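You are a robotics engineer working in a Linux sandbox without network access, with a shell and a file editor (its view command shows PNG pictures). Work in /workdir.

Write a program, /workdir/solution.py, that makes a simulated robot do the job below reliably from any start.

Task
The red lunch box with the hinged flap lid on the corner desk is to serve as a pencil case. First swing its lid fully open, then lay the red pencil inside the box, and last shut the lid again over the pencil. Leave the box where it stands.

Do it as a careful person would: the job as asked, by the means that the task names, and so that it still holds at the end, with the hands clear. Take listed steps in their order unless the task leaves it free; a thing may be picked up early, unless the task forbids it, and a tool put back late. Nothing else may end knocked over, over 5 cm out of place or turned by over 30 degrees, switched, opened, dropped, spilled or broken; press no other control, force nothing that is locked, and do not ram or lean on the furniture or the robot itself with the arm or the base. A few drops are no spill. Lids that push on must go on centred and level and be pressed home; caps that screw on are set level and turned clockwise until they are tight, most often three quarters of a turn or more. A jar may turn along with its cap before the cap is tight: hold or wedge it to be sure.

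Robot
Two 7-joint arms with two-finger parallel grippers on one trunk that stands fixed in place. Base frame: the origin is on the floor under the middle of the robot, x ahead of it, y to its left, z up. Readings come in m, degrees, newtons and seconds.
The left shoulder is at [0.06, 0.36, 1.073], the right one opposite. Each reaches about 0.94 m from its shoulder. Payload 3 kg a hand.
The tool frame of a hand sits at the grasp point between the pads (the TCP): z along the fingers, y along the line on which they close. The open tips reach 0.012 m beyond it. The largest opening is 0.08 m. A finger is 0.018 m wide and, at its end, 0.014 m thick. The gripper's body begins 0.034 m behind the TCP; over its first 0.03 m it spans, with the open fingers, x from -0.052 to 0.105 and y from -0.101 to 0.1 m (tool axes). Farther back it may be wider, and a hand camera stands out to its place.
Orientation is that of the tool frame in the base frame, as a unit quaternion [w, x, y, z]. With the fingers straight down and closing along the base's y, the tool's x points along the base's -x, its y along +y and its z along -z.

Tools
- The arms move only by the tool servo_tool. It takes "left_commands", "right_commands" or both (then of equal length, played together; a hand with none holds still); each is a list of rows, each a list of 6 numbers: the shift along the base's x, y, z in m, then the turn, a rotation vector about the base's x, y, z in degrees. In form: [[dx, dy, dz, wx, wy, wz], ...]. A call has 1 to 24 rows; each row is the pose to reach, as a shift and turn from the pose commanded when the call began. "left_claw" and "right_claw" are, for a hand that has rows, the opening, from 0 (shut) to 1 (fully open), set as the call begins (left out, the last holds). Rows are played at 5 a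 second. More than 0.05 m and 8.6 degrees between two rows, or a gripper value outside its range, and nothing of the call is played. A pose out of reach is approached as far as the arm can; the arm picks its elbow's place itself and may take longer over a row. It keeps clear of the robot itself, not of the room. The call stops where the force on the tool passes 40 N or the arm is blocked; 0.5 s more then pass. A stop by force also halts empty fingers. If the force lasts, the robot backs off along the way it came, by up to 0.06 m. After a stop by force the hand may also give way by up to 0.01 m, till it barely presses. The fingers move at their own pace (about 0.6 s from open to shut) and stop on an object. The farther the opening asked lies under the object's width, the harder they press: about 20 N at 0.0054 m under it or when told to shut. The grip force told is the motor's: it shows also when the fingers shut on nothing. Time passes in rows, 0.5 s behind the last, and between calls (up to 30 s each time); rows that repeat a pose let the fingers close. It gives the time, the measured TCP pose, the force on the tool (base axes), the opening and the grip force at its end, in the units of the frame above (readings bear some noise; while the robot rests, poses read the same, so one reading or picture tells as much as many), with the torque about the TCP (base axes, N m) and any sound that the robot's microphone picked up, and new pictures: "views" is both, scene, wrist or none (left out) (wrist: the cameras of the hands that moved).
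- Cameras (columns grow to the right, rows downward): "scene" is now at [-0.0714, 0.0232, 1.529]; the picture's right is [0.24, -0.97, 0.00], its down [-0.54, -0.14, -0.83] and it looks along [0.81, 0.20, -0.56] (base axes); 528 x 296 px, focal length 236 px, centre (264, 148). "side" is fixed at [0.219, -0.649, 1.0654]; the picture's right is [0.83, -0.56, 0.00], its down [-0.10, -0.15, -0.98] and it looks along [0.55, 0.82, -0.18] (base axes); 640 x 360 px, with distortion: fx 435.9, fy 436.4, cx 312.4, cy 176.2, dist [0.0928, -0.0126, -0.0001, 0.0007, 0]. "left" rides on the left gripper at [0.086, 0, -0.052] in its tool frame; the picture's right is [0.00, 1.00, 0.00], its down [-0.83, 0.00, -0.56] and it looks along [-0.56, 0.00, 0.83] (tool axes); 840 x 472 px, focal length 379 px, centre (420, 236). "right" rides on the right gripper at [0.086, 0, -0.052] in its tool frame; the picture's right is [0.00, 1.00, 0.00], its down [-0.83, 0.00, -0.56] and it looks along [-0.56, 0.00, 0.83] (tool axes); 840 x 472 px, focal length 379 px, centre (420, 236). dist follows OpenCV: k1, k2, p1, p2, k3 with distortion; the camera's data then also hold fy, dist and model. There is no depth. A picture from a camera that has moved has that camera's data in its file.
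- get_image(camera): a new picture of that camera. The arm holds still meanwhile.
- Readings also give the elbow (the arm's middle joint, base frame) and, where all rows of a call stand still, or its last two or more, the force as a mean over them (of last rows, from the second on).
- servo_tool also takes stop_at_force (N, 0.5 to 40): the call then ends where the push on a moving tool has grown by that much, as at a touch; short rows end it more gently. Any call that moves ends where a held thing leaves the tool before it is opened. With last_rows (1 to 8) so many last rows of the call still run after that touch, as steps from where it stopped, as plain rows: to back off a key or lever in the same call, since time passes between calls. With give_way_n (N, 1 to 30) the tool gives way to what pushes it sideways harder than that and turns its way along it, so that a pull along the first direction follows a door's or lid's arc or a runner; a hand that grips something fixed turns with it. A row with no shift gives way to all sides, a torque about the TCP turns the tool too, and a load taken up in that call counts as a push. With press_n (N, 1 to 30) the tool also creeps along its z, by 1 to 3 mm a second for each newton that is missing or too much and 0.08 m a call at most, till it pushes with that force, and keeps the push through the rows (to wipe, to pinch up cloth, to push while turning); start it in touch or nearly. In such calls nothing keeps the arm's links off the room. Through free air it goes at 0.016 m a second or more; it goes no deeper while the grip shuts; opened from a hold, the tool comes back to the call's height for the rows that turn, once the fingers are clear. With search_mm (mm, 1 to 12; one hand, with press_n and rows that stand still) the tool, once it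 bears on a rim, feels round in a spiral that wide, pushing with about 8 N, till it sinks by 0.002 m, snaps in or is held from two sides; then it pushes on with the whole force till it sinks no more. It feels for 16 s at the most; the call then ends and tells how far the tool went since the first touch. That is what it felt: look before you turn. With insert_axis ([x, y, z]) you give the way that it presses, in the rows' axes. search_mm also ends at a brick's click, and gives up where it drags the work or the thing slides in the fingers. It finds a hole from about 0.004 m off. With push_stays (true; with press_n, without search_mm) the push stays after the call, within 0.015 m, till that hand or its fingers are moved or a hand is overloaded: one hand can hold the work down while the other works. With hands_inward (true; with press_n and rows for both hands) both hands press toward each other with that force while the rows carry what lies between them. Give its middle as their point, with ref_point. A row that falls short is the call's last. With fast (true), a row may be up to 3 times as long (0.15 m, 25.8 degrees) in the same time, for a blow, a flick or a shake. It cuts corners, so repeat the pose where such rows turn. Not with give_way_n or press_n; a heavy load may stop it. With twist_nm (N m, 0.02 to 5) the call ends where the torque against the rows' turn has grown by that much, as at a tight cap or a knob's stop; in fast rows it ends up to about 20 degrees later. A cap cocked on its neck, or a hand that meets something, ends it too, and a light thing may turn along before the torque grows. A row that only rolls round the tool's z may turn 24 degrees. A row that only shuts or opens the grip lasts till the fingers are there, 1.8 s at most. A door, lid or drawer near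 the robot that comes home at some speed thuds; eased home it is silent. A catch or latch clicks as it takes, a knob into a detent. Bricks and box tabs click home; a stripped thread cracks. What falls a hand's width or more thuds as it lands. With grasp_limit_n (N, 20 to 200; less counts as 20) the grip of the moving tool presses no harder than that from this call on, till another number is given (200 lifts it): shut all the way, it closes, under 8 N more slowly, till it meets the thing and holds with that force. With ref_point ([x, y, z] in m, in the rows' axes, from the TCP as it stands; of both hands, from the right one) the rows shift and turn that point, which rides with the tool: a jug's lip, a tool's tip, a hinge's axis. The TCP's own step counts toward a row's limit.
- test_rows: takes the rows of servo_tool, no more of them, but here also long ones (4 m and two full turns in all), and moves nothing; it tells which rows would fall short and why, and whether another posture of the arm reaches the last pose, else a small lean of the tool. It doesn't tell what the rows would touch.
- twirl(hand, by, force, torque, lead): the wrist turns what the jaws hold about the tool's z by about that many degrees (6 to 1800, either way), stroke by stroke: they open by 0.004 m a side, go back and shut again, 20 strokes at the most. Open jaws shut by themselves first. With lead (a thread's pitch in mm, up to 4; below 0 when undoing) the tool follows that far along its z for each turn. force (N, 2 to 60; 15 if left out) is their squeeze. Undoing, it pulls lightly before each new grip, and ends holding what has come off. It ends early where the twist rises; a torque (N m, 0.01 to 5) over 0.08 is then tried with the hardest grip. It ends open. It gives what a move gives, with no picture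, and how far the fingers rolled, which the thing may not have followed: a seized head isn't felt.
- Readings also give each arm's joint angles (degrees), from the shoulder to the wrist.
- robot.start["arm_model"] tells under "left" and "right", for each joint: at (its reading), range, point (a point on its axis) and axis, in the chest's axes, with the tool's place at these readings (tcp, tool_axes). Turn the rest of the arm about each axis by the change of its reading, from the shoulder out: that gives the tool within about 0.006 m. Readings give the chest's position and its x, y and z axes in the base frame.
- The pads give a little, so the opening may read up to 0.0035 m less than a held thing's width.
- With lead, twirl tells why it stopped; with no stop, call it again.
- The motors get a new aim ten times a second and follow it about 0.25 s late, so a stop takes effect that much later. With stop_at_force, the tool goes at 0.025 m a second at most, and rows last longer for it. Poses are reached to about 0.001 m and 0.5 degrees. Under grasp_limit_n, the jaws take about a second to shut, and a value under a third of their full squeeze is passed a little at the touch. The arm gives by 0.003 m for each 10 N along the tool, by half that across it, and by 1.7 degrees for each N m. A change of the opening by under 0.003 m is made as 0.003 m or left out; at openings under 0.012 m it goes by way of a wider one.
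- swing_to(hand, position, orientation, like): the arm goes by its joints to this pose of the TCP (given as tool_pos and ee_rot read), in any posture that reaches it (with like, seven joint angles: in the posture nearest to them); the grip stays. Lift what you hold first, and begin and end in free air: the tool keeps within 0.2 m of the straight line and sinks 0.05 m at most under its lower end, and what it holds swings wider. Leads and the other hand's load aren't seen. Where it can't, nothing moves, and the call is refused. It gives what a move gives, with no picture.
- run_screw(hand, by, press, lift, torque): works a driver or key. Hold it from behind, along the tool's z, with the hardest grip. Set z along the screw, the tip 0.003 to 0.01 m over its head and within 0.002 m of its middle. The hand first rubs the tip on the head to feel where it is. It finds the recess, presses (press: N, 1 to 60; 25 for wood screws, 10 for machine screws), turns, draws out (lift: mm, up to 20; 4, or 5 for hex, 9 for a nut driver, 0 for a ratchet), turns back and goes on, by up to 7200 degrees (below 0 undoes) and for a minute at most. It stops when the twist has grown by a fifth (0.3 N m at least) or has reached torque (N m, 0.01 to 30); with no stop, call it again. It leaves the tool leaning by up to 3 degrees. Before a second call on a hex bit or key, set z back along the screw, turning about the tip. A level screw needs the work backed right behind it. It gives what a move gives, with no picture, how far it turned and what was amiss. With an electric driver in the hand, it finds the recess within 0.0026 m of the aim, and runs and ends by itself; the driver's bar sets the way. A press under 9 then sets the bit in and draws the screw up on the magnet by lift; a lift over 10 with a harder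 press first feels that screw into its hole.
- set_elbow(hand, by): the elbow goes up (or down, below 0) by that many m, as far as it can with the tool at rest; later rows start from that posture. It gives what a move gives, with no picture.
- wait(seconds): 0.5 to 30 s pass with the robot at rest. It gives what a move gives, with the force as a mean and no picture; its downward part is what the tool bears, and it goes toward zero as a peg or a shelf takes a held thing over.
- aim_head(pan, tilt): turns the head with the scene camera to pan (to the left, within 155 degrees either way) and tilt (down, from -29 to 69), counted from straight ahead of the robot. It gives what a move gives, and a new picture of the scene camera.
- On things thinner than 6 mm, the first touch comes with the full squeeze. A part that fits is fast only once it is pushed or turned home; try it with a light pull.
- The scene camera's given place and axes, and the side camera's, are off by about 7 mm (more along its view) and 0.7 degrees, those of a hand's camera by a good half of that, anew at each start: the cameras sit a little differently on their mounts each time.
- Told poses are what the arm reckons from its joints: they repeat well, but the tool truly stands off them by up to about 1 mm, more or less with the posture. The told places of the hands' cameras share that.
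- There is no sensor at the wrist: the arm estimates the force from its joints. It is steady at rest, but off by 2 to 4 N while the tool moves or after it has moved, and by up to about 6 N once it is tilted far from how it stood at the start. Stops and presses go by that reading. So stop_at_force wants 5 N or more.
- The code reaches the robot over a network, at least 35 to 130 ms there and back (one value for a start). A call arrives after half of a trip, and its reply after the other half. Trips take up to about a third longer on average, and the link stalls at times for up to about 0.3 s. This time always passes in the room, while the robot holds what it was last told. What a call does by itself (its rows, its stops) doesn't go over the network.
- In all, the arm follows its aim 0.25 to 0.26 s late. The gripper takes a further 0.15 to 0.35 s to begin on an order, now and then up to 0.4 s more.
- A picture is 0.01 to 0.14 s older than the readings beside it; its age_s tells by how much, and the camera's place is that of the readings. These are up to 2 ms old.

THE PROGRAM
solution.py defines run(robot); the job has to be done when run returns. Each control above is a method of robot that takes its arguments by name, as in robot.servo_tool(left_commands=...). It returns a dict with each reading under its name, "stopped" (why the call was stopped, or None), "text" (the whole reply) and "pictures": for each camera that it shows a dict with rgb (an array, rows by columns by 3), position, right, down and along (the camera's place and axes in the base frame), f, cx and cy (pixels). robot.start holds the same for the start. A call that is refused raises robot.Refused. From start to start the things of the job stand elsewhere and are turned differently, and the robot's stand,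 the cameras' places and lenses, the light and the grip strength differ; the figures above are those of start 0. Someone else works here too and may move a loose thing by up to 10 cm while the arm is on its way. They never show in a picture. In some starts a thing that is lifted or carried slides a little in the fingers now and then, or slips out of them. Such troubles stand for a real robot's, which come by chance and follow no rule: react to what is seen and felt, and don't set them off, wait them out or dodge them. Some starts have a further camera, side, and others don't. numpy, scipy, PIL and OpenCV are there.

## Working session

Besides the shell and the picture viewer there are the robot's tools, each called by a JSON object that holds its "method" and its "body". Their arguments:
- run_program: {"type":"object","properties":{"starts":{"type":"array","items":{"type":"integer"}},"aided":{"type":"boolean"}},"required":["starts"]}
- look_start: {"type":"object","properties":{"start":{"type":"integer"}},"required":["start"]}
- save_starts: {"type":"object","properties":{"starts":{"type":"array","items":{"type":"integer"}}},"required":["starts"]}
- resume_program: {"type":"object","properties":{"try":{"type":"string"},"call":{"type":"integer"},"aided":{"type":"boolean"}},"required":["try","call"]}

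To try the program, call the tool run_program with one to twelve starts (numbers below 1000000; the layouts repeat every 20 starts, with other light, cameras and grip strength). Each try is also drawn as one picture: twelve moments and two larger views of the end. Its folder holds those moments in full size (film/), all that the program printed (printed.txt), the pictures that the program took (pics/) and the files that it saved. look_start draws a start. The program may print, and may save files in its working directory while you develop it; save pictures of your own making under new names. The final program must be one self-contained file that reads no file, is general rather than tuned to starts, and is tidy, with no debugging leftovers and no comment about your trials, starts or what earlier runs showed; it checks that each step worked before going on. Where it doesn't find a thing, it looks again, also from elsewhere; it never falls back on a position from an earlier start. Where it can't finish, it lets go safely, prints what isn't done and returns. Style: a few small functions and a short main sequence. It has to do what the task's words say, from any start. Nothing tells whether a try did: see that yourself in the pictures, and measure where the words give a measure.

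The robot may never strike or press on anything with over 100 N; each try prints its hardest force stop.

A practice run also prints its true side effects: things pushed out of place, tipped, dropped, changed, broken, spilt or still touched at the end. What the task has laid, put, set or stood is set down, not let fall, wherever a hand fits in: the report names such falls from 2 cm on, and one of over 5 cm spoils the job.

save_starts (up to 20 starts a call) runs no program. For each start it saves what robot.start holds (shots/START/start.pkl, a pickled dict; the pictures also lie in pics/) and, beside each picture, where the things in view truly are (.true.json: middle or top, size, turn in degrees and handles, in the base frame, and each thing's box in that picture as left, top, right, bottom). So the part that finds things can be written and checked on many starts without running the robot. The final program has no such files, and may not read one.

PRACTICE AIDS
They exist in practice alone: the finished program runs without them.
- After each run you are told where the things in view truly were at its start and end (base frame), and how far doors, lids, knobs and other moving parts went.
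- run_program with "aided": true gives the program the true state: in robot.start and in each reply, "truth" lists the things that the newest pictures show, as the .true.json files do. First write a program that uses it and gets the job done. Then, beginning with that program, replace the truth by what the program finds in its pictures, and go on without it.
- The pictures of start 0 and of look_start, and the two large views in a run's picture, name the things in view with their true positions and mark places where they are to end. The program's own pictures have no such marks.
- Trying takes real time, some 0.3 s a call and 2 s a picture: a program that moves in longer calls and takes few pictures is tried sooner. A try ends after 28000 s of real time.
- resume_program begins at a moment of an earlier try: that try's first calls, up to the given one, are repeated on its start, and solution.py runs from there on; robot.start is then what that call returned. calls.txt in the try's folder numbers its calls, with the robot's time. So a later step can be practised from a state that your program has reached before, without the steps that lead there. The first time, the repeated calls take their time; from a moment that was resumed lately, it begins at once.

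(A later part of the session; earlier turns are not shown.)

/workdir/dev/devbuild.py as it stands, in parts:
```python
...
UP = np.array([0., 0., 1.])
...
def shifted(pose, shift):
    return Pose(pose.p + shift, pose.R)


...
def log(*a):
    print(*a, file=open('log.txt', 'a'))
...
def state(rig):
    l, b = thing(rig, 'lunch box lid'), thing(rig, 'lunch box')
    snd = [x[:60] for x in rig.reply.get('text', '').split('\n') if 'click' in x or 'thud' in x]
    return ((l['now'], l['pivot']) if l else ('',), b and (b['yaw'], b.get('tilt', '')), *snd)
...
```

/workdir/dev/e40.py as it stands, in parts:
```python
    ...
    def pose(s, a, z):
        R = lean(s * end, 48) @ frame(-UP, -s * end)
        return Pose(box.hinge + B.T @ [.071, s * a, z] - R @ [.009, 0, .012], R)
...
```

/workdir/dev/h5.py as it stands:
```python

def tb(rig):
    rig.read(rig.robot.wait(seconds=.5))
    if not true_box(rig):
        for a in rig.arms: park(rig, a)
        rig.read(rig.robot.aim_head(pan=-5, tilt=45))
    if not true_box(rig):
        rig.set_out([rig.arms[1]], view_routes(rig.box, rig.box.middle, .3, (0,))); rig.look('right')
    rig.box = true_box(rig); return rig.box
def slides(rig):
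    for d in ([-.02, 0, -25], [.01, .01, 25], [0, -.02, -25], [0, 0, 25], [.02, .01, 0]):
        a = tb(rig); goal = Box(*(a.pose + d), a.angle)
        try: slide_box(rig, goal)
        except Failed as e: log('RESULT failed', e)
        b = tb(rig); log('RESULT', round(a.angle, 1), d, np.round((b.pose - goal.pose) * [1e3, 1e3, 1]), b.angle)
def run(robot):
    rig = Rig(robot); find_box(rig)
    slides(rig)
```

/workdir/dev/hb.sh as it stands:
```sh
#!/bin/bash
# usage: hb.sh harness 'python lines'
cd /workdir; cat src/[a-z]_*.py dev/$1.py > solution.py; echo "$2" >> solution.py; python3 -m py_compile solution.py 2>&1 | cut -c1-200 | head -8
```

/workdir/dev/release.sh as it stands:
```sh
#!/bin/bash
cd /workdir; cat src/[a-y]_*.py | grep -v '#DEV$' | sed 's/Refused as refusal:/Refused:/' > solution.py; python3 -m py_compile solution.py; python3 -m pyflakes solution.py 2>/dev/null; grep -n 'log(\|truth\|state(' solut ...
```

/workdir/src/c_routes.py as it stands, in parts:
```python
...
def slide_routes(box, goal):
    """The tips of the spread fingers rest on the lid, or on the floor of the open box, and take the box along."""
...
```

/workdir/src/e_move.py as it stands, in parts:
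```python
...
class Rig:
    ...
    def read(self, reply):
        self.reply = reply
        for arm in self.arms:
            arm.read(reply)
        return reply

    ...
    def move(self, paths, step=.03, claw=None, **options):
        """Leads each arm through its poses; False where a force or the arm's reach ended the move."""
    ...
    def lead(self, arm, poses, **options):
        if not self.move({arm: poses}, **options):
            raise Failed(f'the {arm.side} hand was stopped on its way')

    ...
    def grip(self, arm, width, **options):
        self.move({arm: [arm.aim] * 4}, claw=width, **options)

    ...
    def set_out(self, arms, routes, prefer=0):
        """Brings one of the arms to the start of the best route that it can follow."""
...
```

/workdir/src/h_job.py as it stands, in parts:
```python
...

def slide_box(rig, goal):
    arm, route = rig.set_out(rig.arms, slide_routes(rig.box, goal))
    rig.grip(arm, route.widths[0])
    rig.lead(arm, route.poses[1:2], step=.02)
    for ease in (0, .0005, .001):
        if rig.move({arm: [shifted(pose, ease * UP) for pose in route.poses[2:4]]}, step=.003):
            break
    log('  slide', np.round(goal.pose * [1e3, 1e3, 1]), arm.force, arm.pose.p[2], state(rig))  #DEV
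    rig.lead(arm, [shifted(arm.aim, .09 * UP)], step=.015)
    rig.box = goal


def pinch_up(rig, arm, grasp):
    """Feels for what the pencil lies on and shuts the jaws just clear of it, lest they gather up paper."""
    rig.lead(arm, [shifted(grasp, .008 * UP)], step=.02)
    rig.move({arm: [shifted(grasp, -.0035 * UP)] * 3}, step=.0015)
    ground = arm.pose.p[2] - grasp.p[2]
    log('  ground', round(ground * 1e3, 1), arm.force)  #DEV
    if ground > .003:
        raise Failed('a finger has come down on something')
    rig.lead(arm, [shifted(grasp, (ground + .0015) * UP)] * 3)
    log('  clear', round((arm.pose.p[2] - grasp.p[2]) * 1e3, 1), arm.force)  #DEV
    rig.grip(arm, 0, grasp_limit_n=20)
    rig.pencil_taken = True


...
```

{"method": "run_program", "body": {"starts": [0,43003], "aided": true}}

```text
start 0: the program ran to its end; ended at 114 s after 66 calls; force stops 4, the hardest at 40 N; side effects: none; picture: runs/122_start0/film.png
truly, at the start (base frame, m): lunch box lid middle [0.753, -0.151, 0.797], turned to -0.0 degrees (shut 0.0, open 105.0); pencil middle [0.686, 0.051, 0.734], turned -30.0 degrees; circuit sketch middle [0.657, 0.114, 0.73], its own corners [[0.549, 0.132, 0.73], [0.631, 0.008, 0.73], [0.764, 0.096, 0.73], [0.683, 0.22, 0.73]], 100% lying open; memory card box middle [0.769, 0.281, 0.741], turned 20.0 degrees; coaster middle [0.769, 0.281, 0.732], turned 0.0 degrees
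truly, at the end (base frame, m): lunch box lid middle [0.789, -0.157, 0.797], turned to -0.0 degrees (shut 0.0, open 105.0); pencil middle [0.686, 0.05, 0.734], turned -30.0 degrees; lunch box middle [0.788, -0.155, 0.752], turned 15.0 degrees; timing sketch middle [0.722, -0.121, 0.73], its own corners [[0.71, -0.275, 0.73], [0.855, -0.197, 0.73], [0.733, 0.032, 0.73], [0.588, -0.045, 0.731]], 100% lying open; pen middle [0.921, -0.25, 0.734], turned 0.0 degrees; mug cover middle [0.915, 0.129, 0.834], turned 0.0 degrees; mug middle [0.897, 0.132, 0.773], turned 170.0 degrees; circuit sketch middle [0.657, 0.114, 0.73], its own corners [[0.549, 0.132, 0.73], [0.631, 0.008, 0.73], [0.764, 0.096, 0.73], [0.683, 0.22, 0.73]], 100% lying open; test wire middle [0.884, 0.134, 0.731]; fleece wrap middle [0.82, -0.511, 0.79], its own corners [[1.117, -0.591, 0.765], [0.635, -0.237, 0.658], [0.739, -0.497, 0.42], [1.018, -0.633, 0.594]], 17% lying open
truly, parts that move: lunch box lid turns from 0 (shut) to 105 (open) degrees: -0 at the start, -0 to -0 on the way, -0 at the end; office chair seat turns from 0 (shut) to 360 (open) degrees: -0 at the start, -0 to -0 on the way, -0 at the end

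start 43003: the program ran to its end; ended at 108 s after 65 calls; force stops 5, the hardest at 40 N; side effects: none; picture: runs/122_start43003/film.png
truly, at the start (base frame, m): lunch box lid middle [0.768, -0.049, 0.797], turned to -0.0 degrees (shut 0.0, open 105.0); pencil middle [0.788, 0.255, 0.734], turned -168.0 degrees; circuit sketch middle [0.707, 0.214, 0.73], its own corners [[0.599, 0.232, 0.73], [0.681, 0.108, 0.73], [0.814, 0.196, 0.73], [0.733, 0.32, 0.731]], 100% lying open
truly, at the end (base frame, m): lunch box lid middle [0.802, -0.067, 0.797], turned to -0.0 degrees (shut 0.0, open 105.0); pencil middle [0.788, 0.255, 0.734], turned -168.0 degrees; lunch box top [0.799, -0.068, 0.734], turned 104.0 degrees; lunch box middle [0.799, -0.068, 0.752], turned 104.0 degrees; timing sketch middle [0.766, -0.022, 0.73], its own corners [[0.745, -0.175, 0.73], [0.895, -0.106, 0.73], [0.787, 0.13, 0.73], [0.637, 0.062, 0.731]], 100% lying open; pen middle [0.971, -0.15, 0.734], turned 0.0 degrees; circuit sketch middle [0.707, 0.214, 0.73], its own corners [[0.599, 0.232, 0.73], [0.681, 0.108, 0.73], [0.814, 0.196, 0.73], [0.733, 0.32, 0.731]], 100% lying open; mug cover middle [0.965, 0.229, 0.834], turned 0.0 degrees; mug middle [0.947, 0.232, 0.773], turned 170.0 degrees; test wire middle [0.934, 0.234, 0.731]; fleece wrap middle [0.87, -0.411, 0.79], its own corners [[1.167, -0.491, 0.765], [0.685, -0.137, 0.658], [0.789, -0.397, 0.42], [1.068, -0.533, 0.594]], 17% lying open
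truly, parts that move: lunch box lid turns from 0 (shut) to 105 (open) degrees: -0 at the start, -0 to -0 on the way, -0 at the end; office chair seat turns from 0 (shut) to 360 (open) degrees: -0 at the start, -0 to -0 on the way, -0 at the end
```

```bash
cd /workdir; grep -h 'RESULT\|  slide\|!!' runs/122_*/log.txt | cut -c1-110
python3 - <<'E'
s=open('src/h_job.py').read()
i=s.index('def slide_box'); j=s.index('def pinch_up')
open('dev/h6.py','w').write('''
def slide_box(rig, goal):
    arm, route = rig.set_out(rig.arms, slide_routes(rig.box, goal))
    rig.grip(arm, route.widths[0])
    rig.lead(arm, route.poses[1:2], step=.02)
    up = .0035 * UP
    rig.lead(arm, [shifted(route.poses[2], up)], step=.003)
    R = arm.aim.R
    a, b = shifted(route.poses[2], up), shifted(route.poses[3], up)
    ok = rig.move({arm: [a, a, a, a, b, b]}, step=.003, press_n=10)
    log('  slide', ok, np.round(goal.pose * [1e3, 1e3, 1]), arm.force, arm.pose.p[2], state(rig), rig.reply['text'][:200].replace('\\n', ' '))
    arm.aim = arm.pose
    rig.lead(arm, [shifted(arm.aim, .09 * UP)], step=.015)
    rig.box = goal
'''+open('dev/h5.py').read())
E
bash dev/hb.sh h6 ''
```

```text
  slide [ 733. -148. -112.] [ 0.   0.2 11.1] 0.8183 ((-0.0, [0.763, -0.084, 0.775]), (-20.0, 0))
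RESULT -0.0 [-0.02, 0, -25] [ 6. -3.  2.] -0.0
  slide [ 749. -141.  -85.] [-0.5 -1.   6.7] 0.8181 ((-0.0, [0.747, -0.07, 0.775]), (5.0, 0))
RESULT -0.0 [0.01, 0.01, 25] [ 4.  0. -0.] -0.0
   !! stopped in row 6 (right hand): the force on the tool passed its limit at 40 N (the readings are from aft
  slide [ 753. -161. -110.] [0.4 1.9 4.3] 0.8183 ((-0.0, [0.766, -0.089, 0.775]), (-8.0, 0))
RESULT -0.0 [0, -0.02, -25] [ 3.  1. 12.] -0.0
   !! stopped in row 7 (right hand): the force on the tool passed its limit at 40 N (the readings are from aft
  slide [ 757. -159.  -73.] [-2.3  0.1  4.8] 0.8184 ((-0.0, [0.744, -0.092, 0.775]), (14.0, 0))
RESULT -0.0 [0, 0, 25] [ 5. -1. -3.] -0.0
   !! stopped in row 7 (right hand): the force on the tool passed its limit at 40 N (the readings are from aft
   !! stopped in row 4 (right hand): the force on the tool passed its limit at 40 N (the readings are from aft
  slide [ 781. -151.  -76.] [-3.5 -0.5  5. ] 0.8183 ((-0.0, [0.77, -0.086, 0.775]), (15.0, 0))
RESULT -0.0 [0.02, 0.01, 0] [ 7. -4.  0.] -0.0
  slide [746. -50.   6.] [-0.2  1.6  6.8] 0.818 ((-0.0, [0.687, -0.07, 0.775]), (102.0, 0))
RESULT -0.0 [-0.02, 0, -25] [10. -5.  7.] -0.0
   !! stopped in row 6 (left hand): the force on the tool passed its limit at 40 N (the readings are from afte
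  slide [766. -44.  38.] [-0.1 -0.2  5.3] 0.8184 ((-0.0, [0.708, -0.088, 0.775]), (121.0, 0))
RESULT -0.0 [0.01, 0.01, 25] [ 2. -7. -6.] -0.0
  slide [769. -71.   6.] [0.8 1.7 6. ] 0.8182 ((-0.0, [0.706, -0.089, 0.775]), (105.0, 0))
RESULT -0.0 [0, -0.02, -25] [6. 1. 9.] -0.0
   !! stopped in row 6 (left hand): the force on the tool passed its limit at 40 N (the readings are from afte
   !! stopped in row 3 (left hand): the force on the tool passed its limit at 40 N (the readings are from afte
   !! stopped in row 1 (left hand): the force on the tool passed its limit at 40 N (the readings are from afte
  slide [774. -70.  40.] [-1.   1.   1.1] 0.8192 ((-0.0, [0.711, -0.092, 0.775]), (105.0, 0))
RESULT -0.0 [0, 0, 25] [  4.  -4. -26.] -0.0
   !! stopped in row 7 (left hand): the force on the tool passed its limit at 40 N (the readings are from afte
  slide [799. -64.  15.] [-1.2  0.7  4.7] 0.8187 ((-0.0, [0.731, -0.084, 0.775]), (103.0, 0))
RESULT -0.0 [0.02, 0.01, 0] [ 0. -3. -1.] -0.0
```

{"method": "run_program", "body": {"starts": [0,43003], "aided": true}}

```text
start 0: the program ran to its end; ended at 85 s after 63 calls; force stops 5, the hardest at 40 N; side effects: none; picture: runs/123_start0/film.png
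truly, at the start (base frame, m): lunch box lid middle [0.753, -0.151, 0.797], turned to -0.0 degrees (shut 0.0, open 105.0); pencil middle [0.686, 0.051, 0.734], turned -30.0 degrees; circuit sketch middle [0.657, 0.114, 0.73], its own corners [[0.549, 0.132, 0.73], [0.631, 0.008, 0.73], [0.764, 0.096, 0.73], [0.683, 0.22, 0.73]], 100% lying open; memory card box middle [0.769, 0.281, 0.741], turned 20.0 degrees; coaster middle [0.769, 0.281, 0.732], turned 0.0 degrees
truly, at the end (base frame, m): lunch box lid middle [0.777, -0.14, 0.798], turned to -0.0 degrees (shut 0.0, open 105.0); pencil middle [0.686, 0.051, 0.734], turned -30.0 degrees; lunch box middle [0.776, -0.137, 0.752], turned 17.0 degrees; timing sketch middle [0.716, -0.117, 0.73], its own corners [[0.7, -0.27, 0.73], [0.848, -0.197, 0.73], [0.732, 0.036, 0.73], [0.585, -0.037, 0.731]], 100% lying open; pen middle [0.921, -0.25, 0.734], turned 0.0 degrees; mug cover middle [0.915, 0.129, 0.834], turned 0.0 degrees; mug middle [0.897, 0.132, 0.773], turned 170.0 degrees; circuit sketch middle [0.657, 0.114, 0.73], its own corners [[0.549, 0.132, 0.73], [0.631, 0.008, 0.73], [0.764, 0.096, 0.73], [0.683, 0.22, 0.73]], 100% lying open; test wire middle [0.884, 0.134, 0.731]; fleece wrap middle [0.82, -0.511, 0.79], its own corners [[1.117, -0.591, 0.765], [0.635, -0.237, 0.658], [0.739, -0.497, 0.42], [1.018, -0.633, 0.594]], 17% lying open
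truly, parts that move: lunch box lid turns from 0 (shut) to 105 (open) degrees: -0 at the start, -0 to -0 on the way, -0 at the end; office chair seat turns from 0 (shut) to 360 (open) degrees: -0 at the start, -0 to -0 on the way, -0 at the end

start 43003: the program ran to its end; ended at 110 s after 66 calls; force stops 2, the hardest at 40 N; side effects: none; picture: runs/123_start43003/film.png
truly, at the start (base frame, m): lunch box lid middle [0.768, -0.049, 0.797], turned to -0.0 degrees (shut 0.0, open 105.0); pencil middle [0.788, 0.255, 0.734], turned -168.0 degrees; circuit sketch middle [0.707, 0.214, 0.73], its own corners [[0.599, 0.232, 0.73], [0.681, 0.108, 0.73], [0.814, 0.196, 0.73], [0.733, 0.32, 0.731]], 100% lying open
truly, at the end (base frame, m): lunch box lid middle [0.802, -0.068, 0.797], turned to -0.0 degrees (shut 0.0, open 105.0); pencil middle [0.788, 0.255, 0.734], turned -168.0 degrees; lunch box middle [0.8, -0.071, 0.752], turned 140.0 degrees; timing sketch middle [0.769, -0.022, 0.73], its own corners [[0.748, -0.174, 0.73], [0.898, -0.106, 0.73], [0.79, 0.131, 0.73], [0.64, 0.062, 0.731]], 100% lying open; pen middle [0.971, -0.15, 0.734], turned 0.0 degrees; circuit sketch middle [0.707, 0.214, 0.73], its own corners [[0.599, 0.232, 0.73], [0.681, 0.108, 0.73], [0.814, 0.196, 0.73], [0.733, 0.32, 0.731]], 100% lying open; mug cover middle [0.965, 0.229, 0.834], turned 0.0 degrees; mug middle [0.947, 0.232, 0.773], turned 170.0 degrees; fleece wrap middle [0.87, -0.411, 0.79], its own corners [[1.167, -0.491, 0.765], [0.685, -0.137, 0.658], [0.789, -0.397, 0.42], [1.068, -0.533, 0.594]], 17% lying open; test wire middle [0.934, 0.234, 0.731]
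truly, parts that move: lunch box lid turns from 0 (shut) to 105 (open) degrees: -0 at the start, -0 to -0 on the way, -0 at the end; office chair seat turns from 0 (shut) to 360 (open) degrees: -0 at the start, -0 to -0 on the way, -0 at the end
```

```bash
cd /workdir; grep -h 'RESULT\|  slide\|!!' runs/123_*/log.txt | cut -c1-110
```

```text
   !! stopped in row 6 (right hand): the force on the tool passed its limit at 40 N (the readings are from aft
  slide False [ 733. -148. -112.] [-0.4  1.9  2. ] 0.8192 ((-0.0, [0.754, -0.077, 0.775]), (4.0, 0)) t: 37.4 l
RESULT -0.0 [-0.02, 0, -25] [26.  0. 25.] -0.0
   !! stopped in row 3 (right hand): the force on the tool passed its limit at 40 N (the readings are from aft
  slide False [ 768. -138.  -61.] [-0.8 -1.7 -0.2] 0.8193 ((-0.0, [0.759, -0.075, 0.775]), (4.0, 0)) t: 47.6 l
RESULT -0.0 [0.01, 0.01, 25] [ -5.  -8. -25.] -0.0
   !! stopped in row 2 (right hand): the force on the tool passed its limit at 40 N (the readings are from aft
  slide False [ 764. -166. -111.] [0.1 0.8 2.7] 0.819 ((-0.0, [0.76, -0.074, 0.775]), (4.0, 0)) t: 57.6 left_t
RESULT -0.0 [0, -0.02, -25] [ 1. 21. 25.] -0.0
   !! stopped in row 23 (right hand): the force on the tool passed its limit at 40 N (the readings are from af
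  slide False [ 765. -145.  -61.] [0.  0.2 3.5] 0.819 ((-0.0, [0.753, -0.071, 0.775]), (16.0, 0)) t: 71.8 left
RESULT -0.0 [0, 0, 25] [  7.   6. -13.] -0.0
   !! stopped in row 5 (right hand): the force on the tool passed its limit at 40 N (the readings are from aft
  slide False [ 792. -129.  -74.] [0.1 1.7 1.4] 0.8195 ((-0.0, [0.756, -0.069, 0.775]), (16.0, 0)) t: 82.5 lef
RESULT -0.0 [0.02, 0.01, 0] [-16.  -8.   0.] -0.0
   !! stopped in row 2 (left hand): the force on the tool passed its limit at 40 N (the readings are from afte
  slide False [746. -50.   6.] [0.5 0.7 2.1] 0.8183 ((-0.0, [0.706, -0.086, 0.775]), (120.0, 0)) t: 36.0 left_
RESULT -0.0 [-0.02, 0, -25] [21. -0. 25.] -0.0
  slide True [777. -40.  56.] [-2.3  1.1 10.7] 0.8181 ((-0.0, [0.74, -0.099, 0.775]), (143.0, 0)) t: 54.6 left
RESULT -0.0 [0.01, 0.01, 25] [ 5. -1. -3.] -0.0
  slide True [782. -61.  28.] [-0.5  2.3  9.8] 0.818 ((-0.0, [0.727, -0.099, 0.775]), (119.0, 0)) t: 73.7 left
RESULT -0.0 [0, -0.02, -25] [ 7. -3.  1.] -0.0
  slide True [789. -65.  54.] [ 1.7  1.1 11.7] 0.819 ((-0.0, [0.75, -0.123, 0.775]), (140.0, 0)) t: 96.3 left_
RESULT -0.0 [0, 0, 25] [ 6. -3. -4.] -0.0
   !! stopped in row 5 (left hand): the force on the tool passed its limit at 40 N (the readings are from afte
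  slide False [815. -57.  50.] [0.8 0.7 0.6] 0.8192 ((-0.0, [0.755, -0.125, 0.775]), (140.0, 0)) t: 106.8 left
RESULT -0.0 [0.02, 0.01, 0] [-15. -13.  -0.] -0.0
```

```bash
cd /workdir; bash dev/release.sh; awk 'length>130{print FILENAME": "FNR": "length}' solution.py; cp solution.py dev/release_4.py; cat src/a_geo.py src/b_arm.py; python3 -c "print([60000+1001*i for i in range(20)], [(60000+1001*i)%20 for i in range(20)])"
```

```text
994 solution.py
"""Open the red lunch box, lay the red pencil in it and shut it again."""
from collections import namedtuple
from itertools import product

import cv2
import numpy as np
from scipy.optimize import least_squares
from scipy.spatial import ConvexHull
from scipy.spatial.transform import Rotation

UP = np.array([0., 0., 1.])
DESK = .73
HINGE_Z, HINGE_BACK = .775, .071      # height of the hinge; how far it lies behind the box's middle
HALF_LONG, HALF_WIDE, CORNER = .105, .069, .0235
LID_THICK, LID_AJAR, LID_OPEN = .03, 2.6, 105


class Failed(Exception):
    """A step that could not be done."""


# ---------------------------------------------------------------- geometry

def unit(v):
    return np.asarray(v, float) / np.linalg.norm(v)


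def turn(axis, degrees):
    return Rotation.from_rotvec(unit(axis) * degrees, degrees=True).as_matrix()


def frame(z, x):
    """Tool axes with the fingers along z and the camera on the side of x."""
    z = unit(z)
    x = unit(x - z * np.dot(x, z))
    return np.column_stack([x, np.cross(z, x), z])


def lean(toward, degrees):
    """Turn that tips the top of an upright thing toward a level direction."""
    return turn(np.cross(UP, toward), degrees)


def block_distance(points, half, corner=0.):
    """Distance of points from a block about the origin whose upright edges are rounded."""
    d = abs(points) - half + [corner, corner, 0]
    side = np.linalg.norm(np.maximum(d[..., :2], 0), axis=-1) + np.minimum(d[..., :2].max(-1), 0) - corner
    return np.hypot(np.maximum(side, 0), np.maximum(d[..., 2], 0)) + np.minimum(np.maximum(side, d[..., 2]), 0)


def rod_distance(points, a, b):
    along = np.clip((points - a) @ (b - a) / np.dot(b - a, b - a), 0, 1)
    return np.linalg.norm(points - a - along[..., None] * (b - a), axis=-1)


class Box:
    """Where the box stands and how far its lid is open: front points from the hinge to the lip, side along the hinge."""

    def __init__(self, x, y, heading, angle=0.):
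        self.pose, self.angle = np.array([x, y, heading]), angle
        self.front = turn(UP, heading)[:, 0]
        self.side = np.cross(UP, self.front)
        self.middle = np.array([x, y, DESK])
        self.hinge = np.array([x, y, HINGE_Z]) - HINGE_BACK * self.front

    def offset(self, other):
        """How far the other box stands from this one, and by how many degrees it is turned."""
        return np.linalg.norm(other.middle - self.middle), (other.pose[2] - self.pose[2] + 180) % 360 - 180

    def lid_axes(self, angle):
        """Columns: from the hinge to the lip, along the hinge, out of the lid's top."""
        return lean(-self.front, angle) @ np.column_stack([self.front, self.side, UP])

    def distance(self, points, angle):
        base = (points - self.middle - .022 * UP) @ self.lid_axes(0)
        lid = (points - self.hinge) @ self.lid_axes(angle) - [HINGE_BACK, 0, LID_THICK / 2]
        return np.minimum(block_distance(base, np.array([HALF_WIDE, HALF_LONG, .022]), CORNER),
                          block_distance(lid, np.array([HALF_WIDE, HALF_LONG, LID_THICK / 2]), CORNER))


def room_distance(points, corner):
    """Distance from the desk top and the furniture around it, which is placed from the desk's near left corner."""
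    p = points - corner
    monitor = block_distance(p - [.49, -.12, .53], np.array([.355, .12, .22]))
    mug = rod_distance(p, np.array([.35, -.36, 0]), np.array([.35, -.36, .06])) - .075
    fleece = rod_distance(p, np.array([.06, -.77, -.03]), np.array([.5, -1.17, .2])) - .04
    chair = rod_distance(p, np.array([.28, -1.04, .15]), np.array([.56, -1.2, .22])) - .09
    return np.minimum.reduce([p[..., 2], monitor, mug, fleece, chair])


# ---------------------------------------------------------------- arms

# Balls (x, y, z, radius in the tool frame) that fill the palm, the camera and the wrist.
HAND = np.array([[0, y, z, r] for y in (-.08, -.04, 0, .04, .08) for z, r in ((-.056, .02), (-.08, .025))]
                + [[-.036, 0, -.064, .02], [.096, 0, -.066, .02], [.055, 0, -.085, .012],
                   [0, -.065, -.125, .028], [0, .065, -.125, .028]]
                + [[0, 0, z, .048] for z in (-.14, -.19, -.245)])
FINGERS = np.array([[0, y, -.006, .02] for y in (-.045, 0, .045)])
RADII = np.r_[[.085] * 4, [.07] * 4, [.06] * 2, HAND[:, 3], FINGERS[:, 3]]
BERTH = RADII + .015 * (np.arange(len(RADII)) < 10)    # the links keep wider of the other arm than the hand does
WRIST_REACH = .719
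CAMERA = np.array([.086, 0, -.052])

Pose = namedtuple('Pose', 'p R')
# A route has poses, the lid's angle at each, what speaks against it, how close the hand may come to the box,
# and the jaws' openings.
Route = namedtuple('Route', 'poses angles cost snug widths', defaults=[0, .008, None])
Pencil = namedtuple('Pencil', 'middle way')
Plan = namedtuple('Plan', 'room score arm route postures')


def shifted(pose, shift):
    return Pose(pose.p + shift, pose.R)


def twist(a, b):
    return Rotation.from_matrix(b.R @ a.R.T).as_rotvec(degrees=True)


def between(a, b, share):
    return Pose(a.p + (b.p - a.p) * share, Rotation.from_rotvec(twist(a, b) * share, degrees=True).as_matrix() @ a.R)


class Arm:
    """One arm: its kinematics for many postures at once, its readings and its commanded pose."""

    def __init__(self, start, side):
        model, chest = start['arm_model'][side], np.array(start['chest position'])
        self.side = side
        self.zero, self.axes = np.array(model['at']), np.array(model['axis'])
        self.low, self.high = np.array(model['range']).T
        self.points = chest + model['point']
        self.tool = Pose(chest + model['tcp'], np.array(model['tool_axes']).T)
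        self.read(start)
        self.aim = self.pose

    def read(self, reply):
        rotation = Rotation.from_quat(np.roll(reply[self.side + '_ee_rot'], -1))
        self.pose = Pose(np.array(reply[self.side + '_tool_pos']), rotation.as_matrix())
        self.force = np.array(reply[self.side + '_contact_force'])
        self.width = reply[self.side + '_gripper_width']
        self.joints = np.array(reply[self.side + '_joint angles'])

    def forward(self, q):
        R, shift = np.tile(np.eye(3), (len(q), 1, 1)), np.zeros((len(q), 3))
        points, axes = [], []
        for point, axis, angles in zip(self.points, self.axes, (q - self.zero).T):
            points.append(R @ point + shift)
            axes.append(R @ axis)
            R = R @ Rotation.from_rotvec(np.outer(angles, axis), degrees=True).as_matrix()
            shift = points[-1] - R @ point
        return np.stack(points, 1), np.stack(axes, 1), Pose(R @ self.tool.p + shift, R @ self.tool.R)

    def inverse(self, q, goal, rounds):
        """Postures that reach the goals with the least motion from q, and how far they miss."""
        for _ in range(rounds):
            points, axes, tool = self.forward(q)
            askew = Rotation.from_matrix(goal.R @ tool.R.transpose(0, 2, 1)).as_rotvec()
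            miss = np.hstack([goal.p - tool.p, .2 * askew])
            J = np.concatenate([np.cross(axes, tool.p[:, None] - points), .2 * axes], 2)
            step = np.degrees(J @ np.linalg.solve(J.transpose(0, 2, 1) @ J + 1e-4 * np.eye(6), miss[..., None]))
            q = np.clip(q + step[..., 0] / np.maximum(1, abs(step).max(1) / 25), self.low, self.high)
        return q, np.linalg.norm(miss, axis=1)

    def balls(self, q):
        """Middles of the balls that fill the arm; their sizes are RADII."""
        points, axes, tool = self.forward(q)
        shoulder, elbow, wrist = points[:, 1], points[:, 3], points[:, 5]
        links = [shoulder + (elbow - shoulder) * s for s in (0, .33, .67, 1)]
        links += [elbow + (wrist - elbow) * s for s in (.25, .5, .75, 1)]
        links += [wrist + axes[:, 5] * s for s in (-.055, .055)]
        hand = tool.p[:, None] + np.vstack([HAND, FINGERS])[:, :3] @ tool.R.transpose(0, 2, 1)
        return np.concatenate([np.stack(links, 1), hand], 1)

    def leeway(self, q, box, angle, corner, other, snug=None):
        """Room left in each posture, in m. With snug, the fingers may touch and the hand may come that much closer to the box."""
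        balls = self.balls(q)
        body = slice(-len(FINGERS) if snug else None)
        reach = WRIST_REACH - np.linalg.norm(balls[:, 7] - balls[:, 0], axis=1)
        joint = np.minimum(q - self.low, self.high - q).min(1)
        pillar = rod_distance(balls[:, 6:], self.points[0] - .4 * UP, self.points[0]) - RADII[6:] - .12
        folded = np.linalg.norm(balls[:, 10:, None] - balls[:, None, 2:6], axis=3) - RADII[10:, None] - RADII[2:6]
        apart = np.linalg.norm(balls[:, body, None] - other, axis=3) - BERTH[body, None] - BERTH
        room = (room_distance(balls, corner) - RADII)[:, body]
        near = (box.distance(balls, angle) - RADII)[:, body]
        return np.minimum.reduce([2 * reach, joint / 500, pillar.min(1), folded.min((1, 2)) + .02, apart.min((1, 2)),
                                  room.min(1), near.min(1) + (snug or -.005)])

    def plan(self, routes, box, corner, other, prefer=0, shunned=()):
        """The route, and the postures along it, that leave the most room.

        other holds the other arm's balls, prefer the worth of an elbow held out, shunned the postures not to start near.
        """
        seeds = [self.zero + [swivel, 0, -swivel, 0, 0, 0, roll] for swivel in (-80, -40, 0, 40, 80) for roll in (-170, -60, 50)]
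        seeds = np.array([self.joints] + seeds)
        chosen = np.repeat(np.arange(len(routes)), len(seeds))
        angles, snug = routes[0].angles, routes[0].snug
        order = np.arange(len(angles))[::-1 if angles[0] > angles[-1] else 1]    # postures are easier to find at a low lid
        postures, room = np.tile(seeds, (len(routes), 1))[:, None], np.full(len(chosen), .03)
        for i in order:
            goal = Pose(*(np.array(part)[chosen] for part in zip(*(route.poses[i] for route in routes))))
            q, miss = self.inverse(postures[:, -1], goal, 20 if i == order[0] else 4)
            room = np.minimum(room, self.leeway(q, box, angles[i], corner, other, snug if i else None) - 5 * miss)
            hopeful = room >= min(-.03, room.max())
            chosen, postures, room = chosen[hopeful], np.hstack([postures, q[:, None]])[hopeful], room[hopeful]
        postures = postures[:, 1 + order]
        for share in np.linspace(0, 1, 13)[2:-1]:
            way = self.joints + (postures[:, 0] - self.joints) * share
            room = np.minimum(room, self.leeway(way, box, angles[0], corner, other))
        for posture in shunned:
            room[abs(postures[:, 0] - posture).max(1) < 15] = -1
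        score = np.minimum(room, 6 * room) - np.array([route.cost for route in routes])[chosen]
        elbow_out = self.forward(postures[:, -1])[0][:, 3, 1] * np.sign(self.points[0, 1])
        best = np.argmax(score + prefer * elbow_out - abs(postures[:, 0] - self.joints).sum(1) * 1e-5)
        return Plan(room[best], score[best], self, routes[chosen[best]], postures[best])
[60000, 61001, 62002, 63003, 64004, 65005, 66006, 67007, 68008, 69009, 70010, 71011, 72012, 73013, 74014, 75015, 76016, 77017, 78018, 79019] [0, 1, 2, 3, 4, 5, 6, 7, 8, 9, 10, 11, 12, 13, 14, 15, 16, 17, 18, 19]
```

```bash
cd /workdir; cat src/d_see.py src/f_look.py
```

```text
# ---------------------------------------------------------------- seeing

def camera_axes(view):
    return np.column_stack([view['right'], view['down'], view['along']])


def project(view, points):
    local = (points - view['position']) @ camera_axes(view)
    return local[..., :2] / np.maximum(local[..., 2:], 1e-3) * view['f'] + [view['cx'], view['cy']]


def sample(image, pixels):
    pixels = pixels.astype(np.float32)
    return cv2.remap(image, pixels[..., 0], pixels[..., 1], cv2.INTER_LINEAR)


def top_view(view, middle, half, height, cell):
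    """The picture laid onto a level square, and the place of each of its cells."""
    steps = np.arange(-half, half, cell)
    x, y = np.meshgrid(middle[0] + steps, middle[1] + steps, indexing='ij')
    places = np.dstack([x, y, np.full_like(x, height)])
    return sample(view['rgb'], project(view, places)), places


def tinted(rgb, low, high, saturation):
    """Mask of the pixels whose hue lies between low and high degrees, red being 0."""
    hue, strength, value = cv2.split(cv2.cvtColor(rgb.astype(np.float32) / 255, cv2.COLOR_RGB2HSV))
    hue = (hue + 180) % 360 - 180
    return ((low < hue) & (hue < high) & (strength > saturation) & (value > .15)).astype(np.uint8)


def redness(rgb):
    """How red each pixel is, about nothing for wood, paper and greys, and the mask of the red things."""
    r, g, b = cv2.split(cv2.GaussianBlur(rgb.astype(np.float32), (0, 0), .8))
    red = r - 2 * g + b
    return red, ((red > .17 * (r + 25)) & (red > .5 * morph(red, cv2.MORPH_DILATE, 7))).astype(np.uint8)


def morph(image, operation, size):
    return cv2.morphologyEx(image, operation, cv2.getStructuringElement(cv2.MORPH_ELLIPSE, (size, size)))


def patches(mask):
    count, labels = cv2.connectedComponents(mask)
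    return [labels == i for i in range(1, count)]


def extent(points):
    """Middle, direction, length and breadth of a level patch."""
    axes = np.linalg.svd(points - points.mean(0), full_matrices=False)[2]
    low, high = np.percentile(points @ axes.T, (.5, 99.5), axis=0)
    return (low + high) / 2 @ axes, axes[0], *(high - low)[:2]


def spot_box(view):
    """Roughly where the box stands, from the head's picture; which long side has the lip is left open."""
    rgb, places = top_view(view, (.7, 0), .6, HINGE_Z, .004)
    patch = max(patches(morph(redness(rgb)[1], cv2.MORPH_OPEN, 9)), key=np.sum, default=None)
    if patch is not None:
        middle, way, length, breadth = extent(places[patch])
        if .18 < length < .33 and .11 < breadth < .26:
            return Box(*middle[:2], np.degrees(np.arctan2(way[1], way[0])) + 90)


def spot_desk_corner(view, inside, half):
    """The near left corner of the wooden top around a point."""
    rgb, places = top_view(view, inside, half, DESK, .004)
    around = np.linalg.norm(places - inside, axis=2) < half / 3
    strength = cv2.cvtColor(rgb, cv2.COLOR_RGB2HSV)[..., 1][around & (tinted(rgb, 18, 48, .3) > 0)] / 255
    if len(strength) > 100:
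        wood = morph(tinted(rgb, 18, 48, .75 * np.median(strength)), cv2.MORPH_OPEN, 7)
        top = max(patches(wood), key=lambda patch: (patch & around).sum(), default=around)
        points = places[top & (places[..., 0] < inside[0] + .03)]
        left = np.percentile(points[:, 1], 99.5)
        return np.array([points[points[:, 1] > left - .015, 0].min(), left, DESK])


def shell(*rings):
    """Corner points of a part of the box; each ring gives a height over the hinge and the half width there."""
    arc = np.array([turn(UP, angle)[:2, 0] for angle in np.linspace(0, 90, 5)]) * CORNER - CORNER
    return np.array([[HINGE_BACK + sx * (half + x), sy * (half + .0357 + y), z]
                     for (z, half), (x, y), sx, sy in product(rings, arc, (1, -1), (1, -1))])


def block(*ranges):
    return np.array(list(product(*ranges)))


# The convex parts of the box, in the axes of Box.lid_axes: base, flap and knuckles; lid and lip.
BASE_PARTS = [shell((-.045, .06), (-.038, .063), (-.0015, .0678)), block((.13, .1412), (-.0235, .0235), (-.0225, -.002)),
              *(block((-.0021, .003), (side * .035, side * .083), (-.001, .001)) for side in (1, -1))]
LID_PARTS = [shell((0, .0684), (.0237, .0658), (.028, .061)), block((.14, .1449), (-.0337, .0337), (.002, .009))]


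def outline(view):
    """Pixels on the sharp stretches of the edge of the largest red thing."""
    red, mask = redness(view['rgb'])
    mask = morph(morph(mask, cv2.MORPH_CLOSE, 5), cv2.MORPH_OPEN, 9)
    contours = cv2.findContours(mask, cv2.RETR_EXTERNAL, cv2.CHAIN_APPROX_NONE)[0]
    edge = max(contours, key=cv2.contourArea, default=np.zeros((0, 1, 2), int))[::3, 0]
    return edge[morph(red, cv2.MORPH_GRADIENT, 5)[edge[:, 1], edge[:, 0]] > 25]


def outside(view, pixels, box):
    """By how many pixels each one lies outside the box's silhouette."""
    parts = [box.hinge + part @ box.lid_axes(angle).T
             for parts, angle in ((BASE_PARTS, 0), (LID_PARTS, box.angle)) for part in parts]
    hulls = [ConvexHull(project(view, part)).equations for part in parts]
    return np.min([(pixels @ hull[:, :2].T + hull[:, 2]).max(1) for hull in hulls], 0)


def remounted(view, error):
    """The view with its camera shifted and turned on its mount, in units of the usual error."""
    axes = camera_axes(view)
    right, down, along = (axes @ Rotation.from_rotvec(error[3:] * .4, degrees=True).as_matrix()).T
    return dict(view, position=view['position'] + axes @ error[:3] * .003, right=right, down=down, along=along)


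def fit_box(views, guess):
    """Fits the box, and the camera's mount with it, to the outlines; gives the share of them that agrees, and the box."""
    edges = [outline(view) for view in views]

    def misses(x, slack):
        off = np.concatenate([outside(remounted(view, x[4:10]), edge, Box(*x[:4])) for view, edge in zip(views, edges)])
        return np.r_[x[4:], .3 * slack * np.arctan((off + .5 + .5 * x[10]) / slack)]

    x = np.r_[guess.pose, guess.angle, np.zeros(7)]
    for slack in (30, 5, 1):
        fit = least_squares(misses, x, x_scale=[.001, .001] + [1] * 9, max_nfev=25, ftol=1e-4, args=(slack,))
        x = fit.x
    return np.sum(abs(fit.fun[7:]) < .3) / max(len(fit.fun) - 7, 300), Box(*x[:4])


def spot_pencil(view, near):
    """The pencil on the desk: a straight, thin, red thing of its length."""
    rgb, places = top_view(view, near, .3, DESK + .004, .001)
    mask = redness(rgb)[1] & tinted(rgb, -25, 12, .3)
    thin = morph(mask & ~morph(morph(mask, cv2.MORPH_OPEN, 17), cv2.MORPH_DILATE, 7), cv2.MORPH_OPEN, 3)
    for patch in patches(thin):
        if patch.sum() > 400:
            middle, way, length, breadth = extent(places[patch])
            if .1 < length < .14 and breadth < .014:
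                return Pencil(middle, way)


def pencil_on_floor(view, box):
    """Whether the pencil's pale point and dark end show, the right distance apart, on the red floor of the box."""
    rgb, places = top_view(view, box.middle, .13, DESK + .008, .001)
    floor = block_distance((places - box.middle) @ box.lid_axes(0), np.array([.063, .098, 1]), CORNER) < 0
    red = redness(rgb)[0]
    around = morph(red, cv2.MORPH_CLOSE, 21)
    holes = (red < .55 * around) & (around > .5 * np.median(red[floor])) & floor
    spots = [patch for patch in patches(holes.astype(np.uint8)) if 8 < patch.sum() < 250]
    return any(.118 < np.linalg.norm(places[point].mean(0) - places[end].mean(0)) < .14
               and rgb[point].mean() > 1.5 * rgb[end].mean() for point, end in product(spots, spots))


# ---------------------------------------------------------------- looking

def look_at(rig, arm, target, distance, yaws, pitch=0):
    rig.set_out([arm], view_routes(rig.box, target, distance, yaws, pitch))
    if arm.width < .07:
        rig.grip(arm, .08)
    return rig.look(arm.side)


def survey(rig):
    """Looks at the box from three sides and measures where it stands and how far its lid is open."""
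    for arm in (rig.arms[1], rig.arms[1], rig.arms[0], rig.arms[1]):
        park(rig, rig.other(arm))
        last, low = rig.box, rig.box.angle < 10
        target, distance = (last.middle + .04 * UP, .3) if low else (last.middle + .08 * UP, .38)
        try:
            rig.views = [look_at(rig, arm, target, distance, yaws) for yaws in ((-80, -60, -40), (0,), (80, 60, 40))]
        except Failed:
            continue
        guesses = product((0,) if rig.home else (0, 180), (0,) if low else (0, 60, LID_OPEN))
        fits = [fit_box(rig.views, Box(*(last.pose + [0, 0, half]), angle)) for half, angle in guesses]
        share, box = max(fits, key=lambda fit: fit[0])
        log('  survey', np.round([f[0] for f in fits], 2), np.round(np.r_[box.pose * [1e3, 1e3, 1], box.angle], 1), error(rig, box))  #DEV
        if share > .4:
            rig.box = box
        if share > .65 and last.offset(box)[0] < .05 and low == (box.angle < 10):
            return park(rig, arm)
    raise Failed('the box is not seen clearly')


def find_box(rig):
    """Spreads the arms, spots the box and the desk with the head's camera, and takes a close look at both."""
    rig.move({arm: [Pose(np.array([.28, .56 * np.sign(arm.points[0, 1]), 1.12]), arm.aim.R)] for arm in rig.arms}, step=.04)
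    for pan, tilt in ((0, 45), (-25, 50), (25, 50), (0, 30)):
        view = rig.read(rig.robot.aim_head(pan=pan, tilt=tilt))['pictures']['scene']
        rig.box = spot_box(view)
        rig.corner = rig.box and spot_desk_corner(view, rig.box.middle, .9)
        if rig.corner is not None:
            break
    else:
        raise Failed('the box is not found')
    inside = rig.corner + [.07, -.12, 0]
    corner = spot_desk_corner(look_at(rig, rig.arms[0], inside, .36, (-90, -45, 0), 25), inside, .25)
    log('corner', np.round(rig.corner, 3), corner)  #DEV
    if corner is not None and np.linalg.norm(corner - rig.corner) < .08:
        rig.corner = corner
    survey(rig)
    rig.home = rig.box


def find_pencil(rig):
    for aside, ahead, arm in ((.25, .17, 0), (.15, .1, 0), (.4, .2, 0), (.12, .3, 0), (-.12, .12, 1)):
        arm, target = rig.arms[arm], np.array([rig.corner[0] + ahead, rig.box.middle[1] + aside, DESK])
        try:
            pencil = spot_pencil(look_at(rig, arm, target, .38, (180, -135, 135, -90, 90), 30), target)
        except Failed:
            continue
        finally:
            park(rig, arm)
        if pencil:
            return pencil
    raise Failed('the pencil is not found')


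def check_box(rig, arm):
    """A last look before a hand closes in on the box. Where someone has moved it, that is its place from now on."""
    view, last = rig.look(arm.side), rig.box
    log('  check', np.round(np.percentile(np.r_[-999, outside(view, outline(view), rig.box)], (50, 90, 100))))  #DEV
    if np.sum(outside(view, outline(view), last) > 50) > 25:
        survey(rig)
        rig.home = Box(*(rig.home.pose + rig.box.pose - last.pose), rig.home.angle)
        raise Failed('the box has been moved')
```

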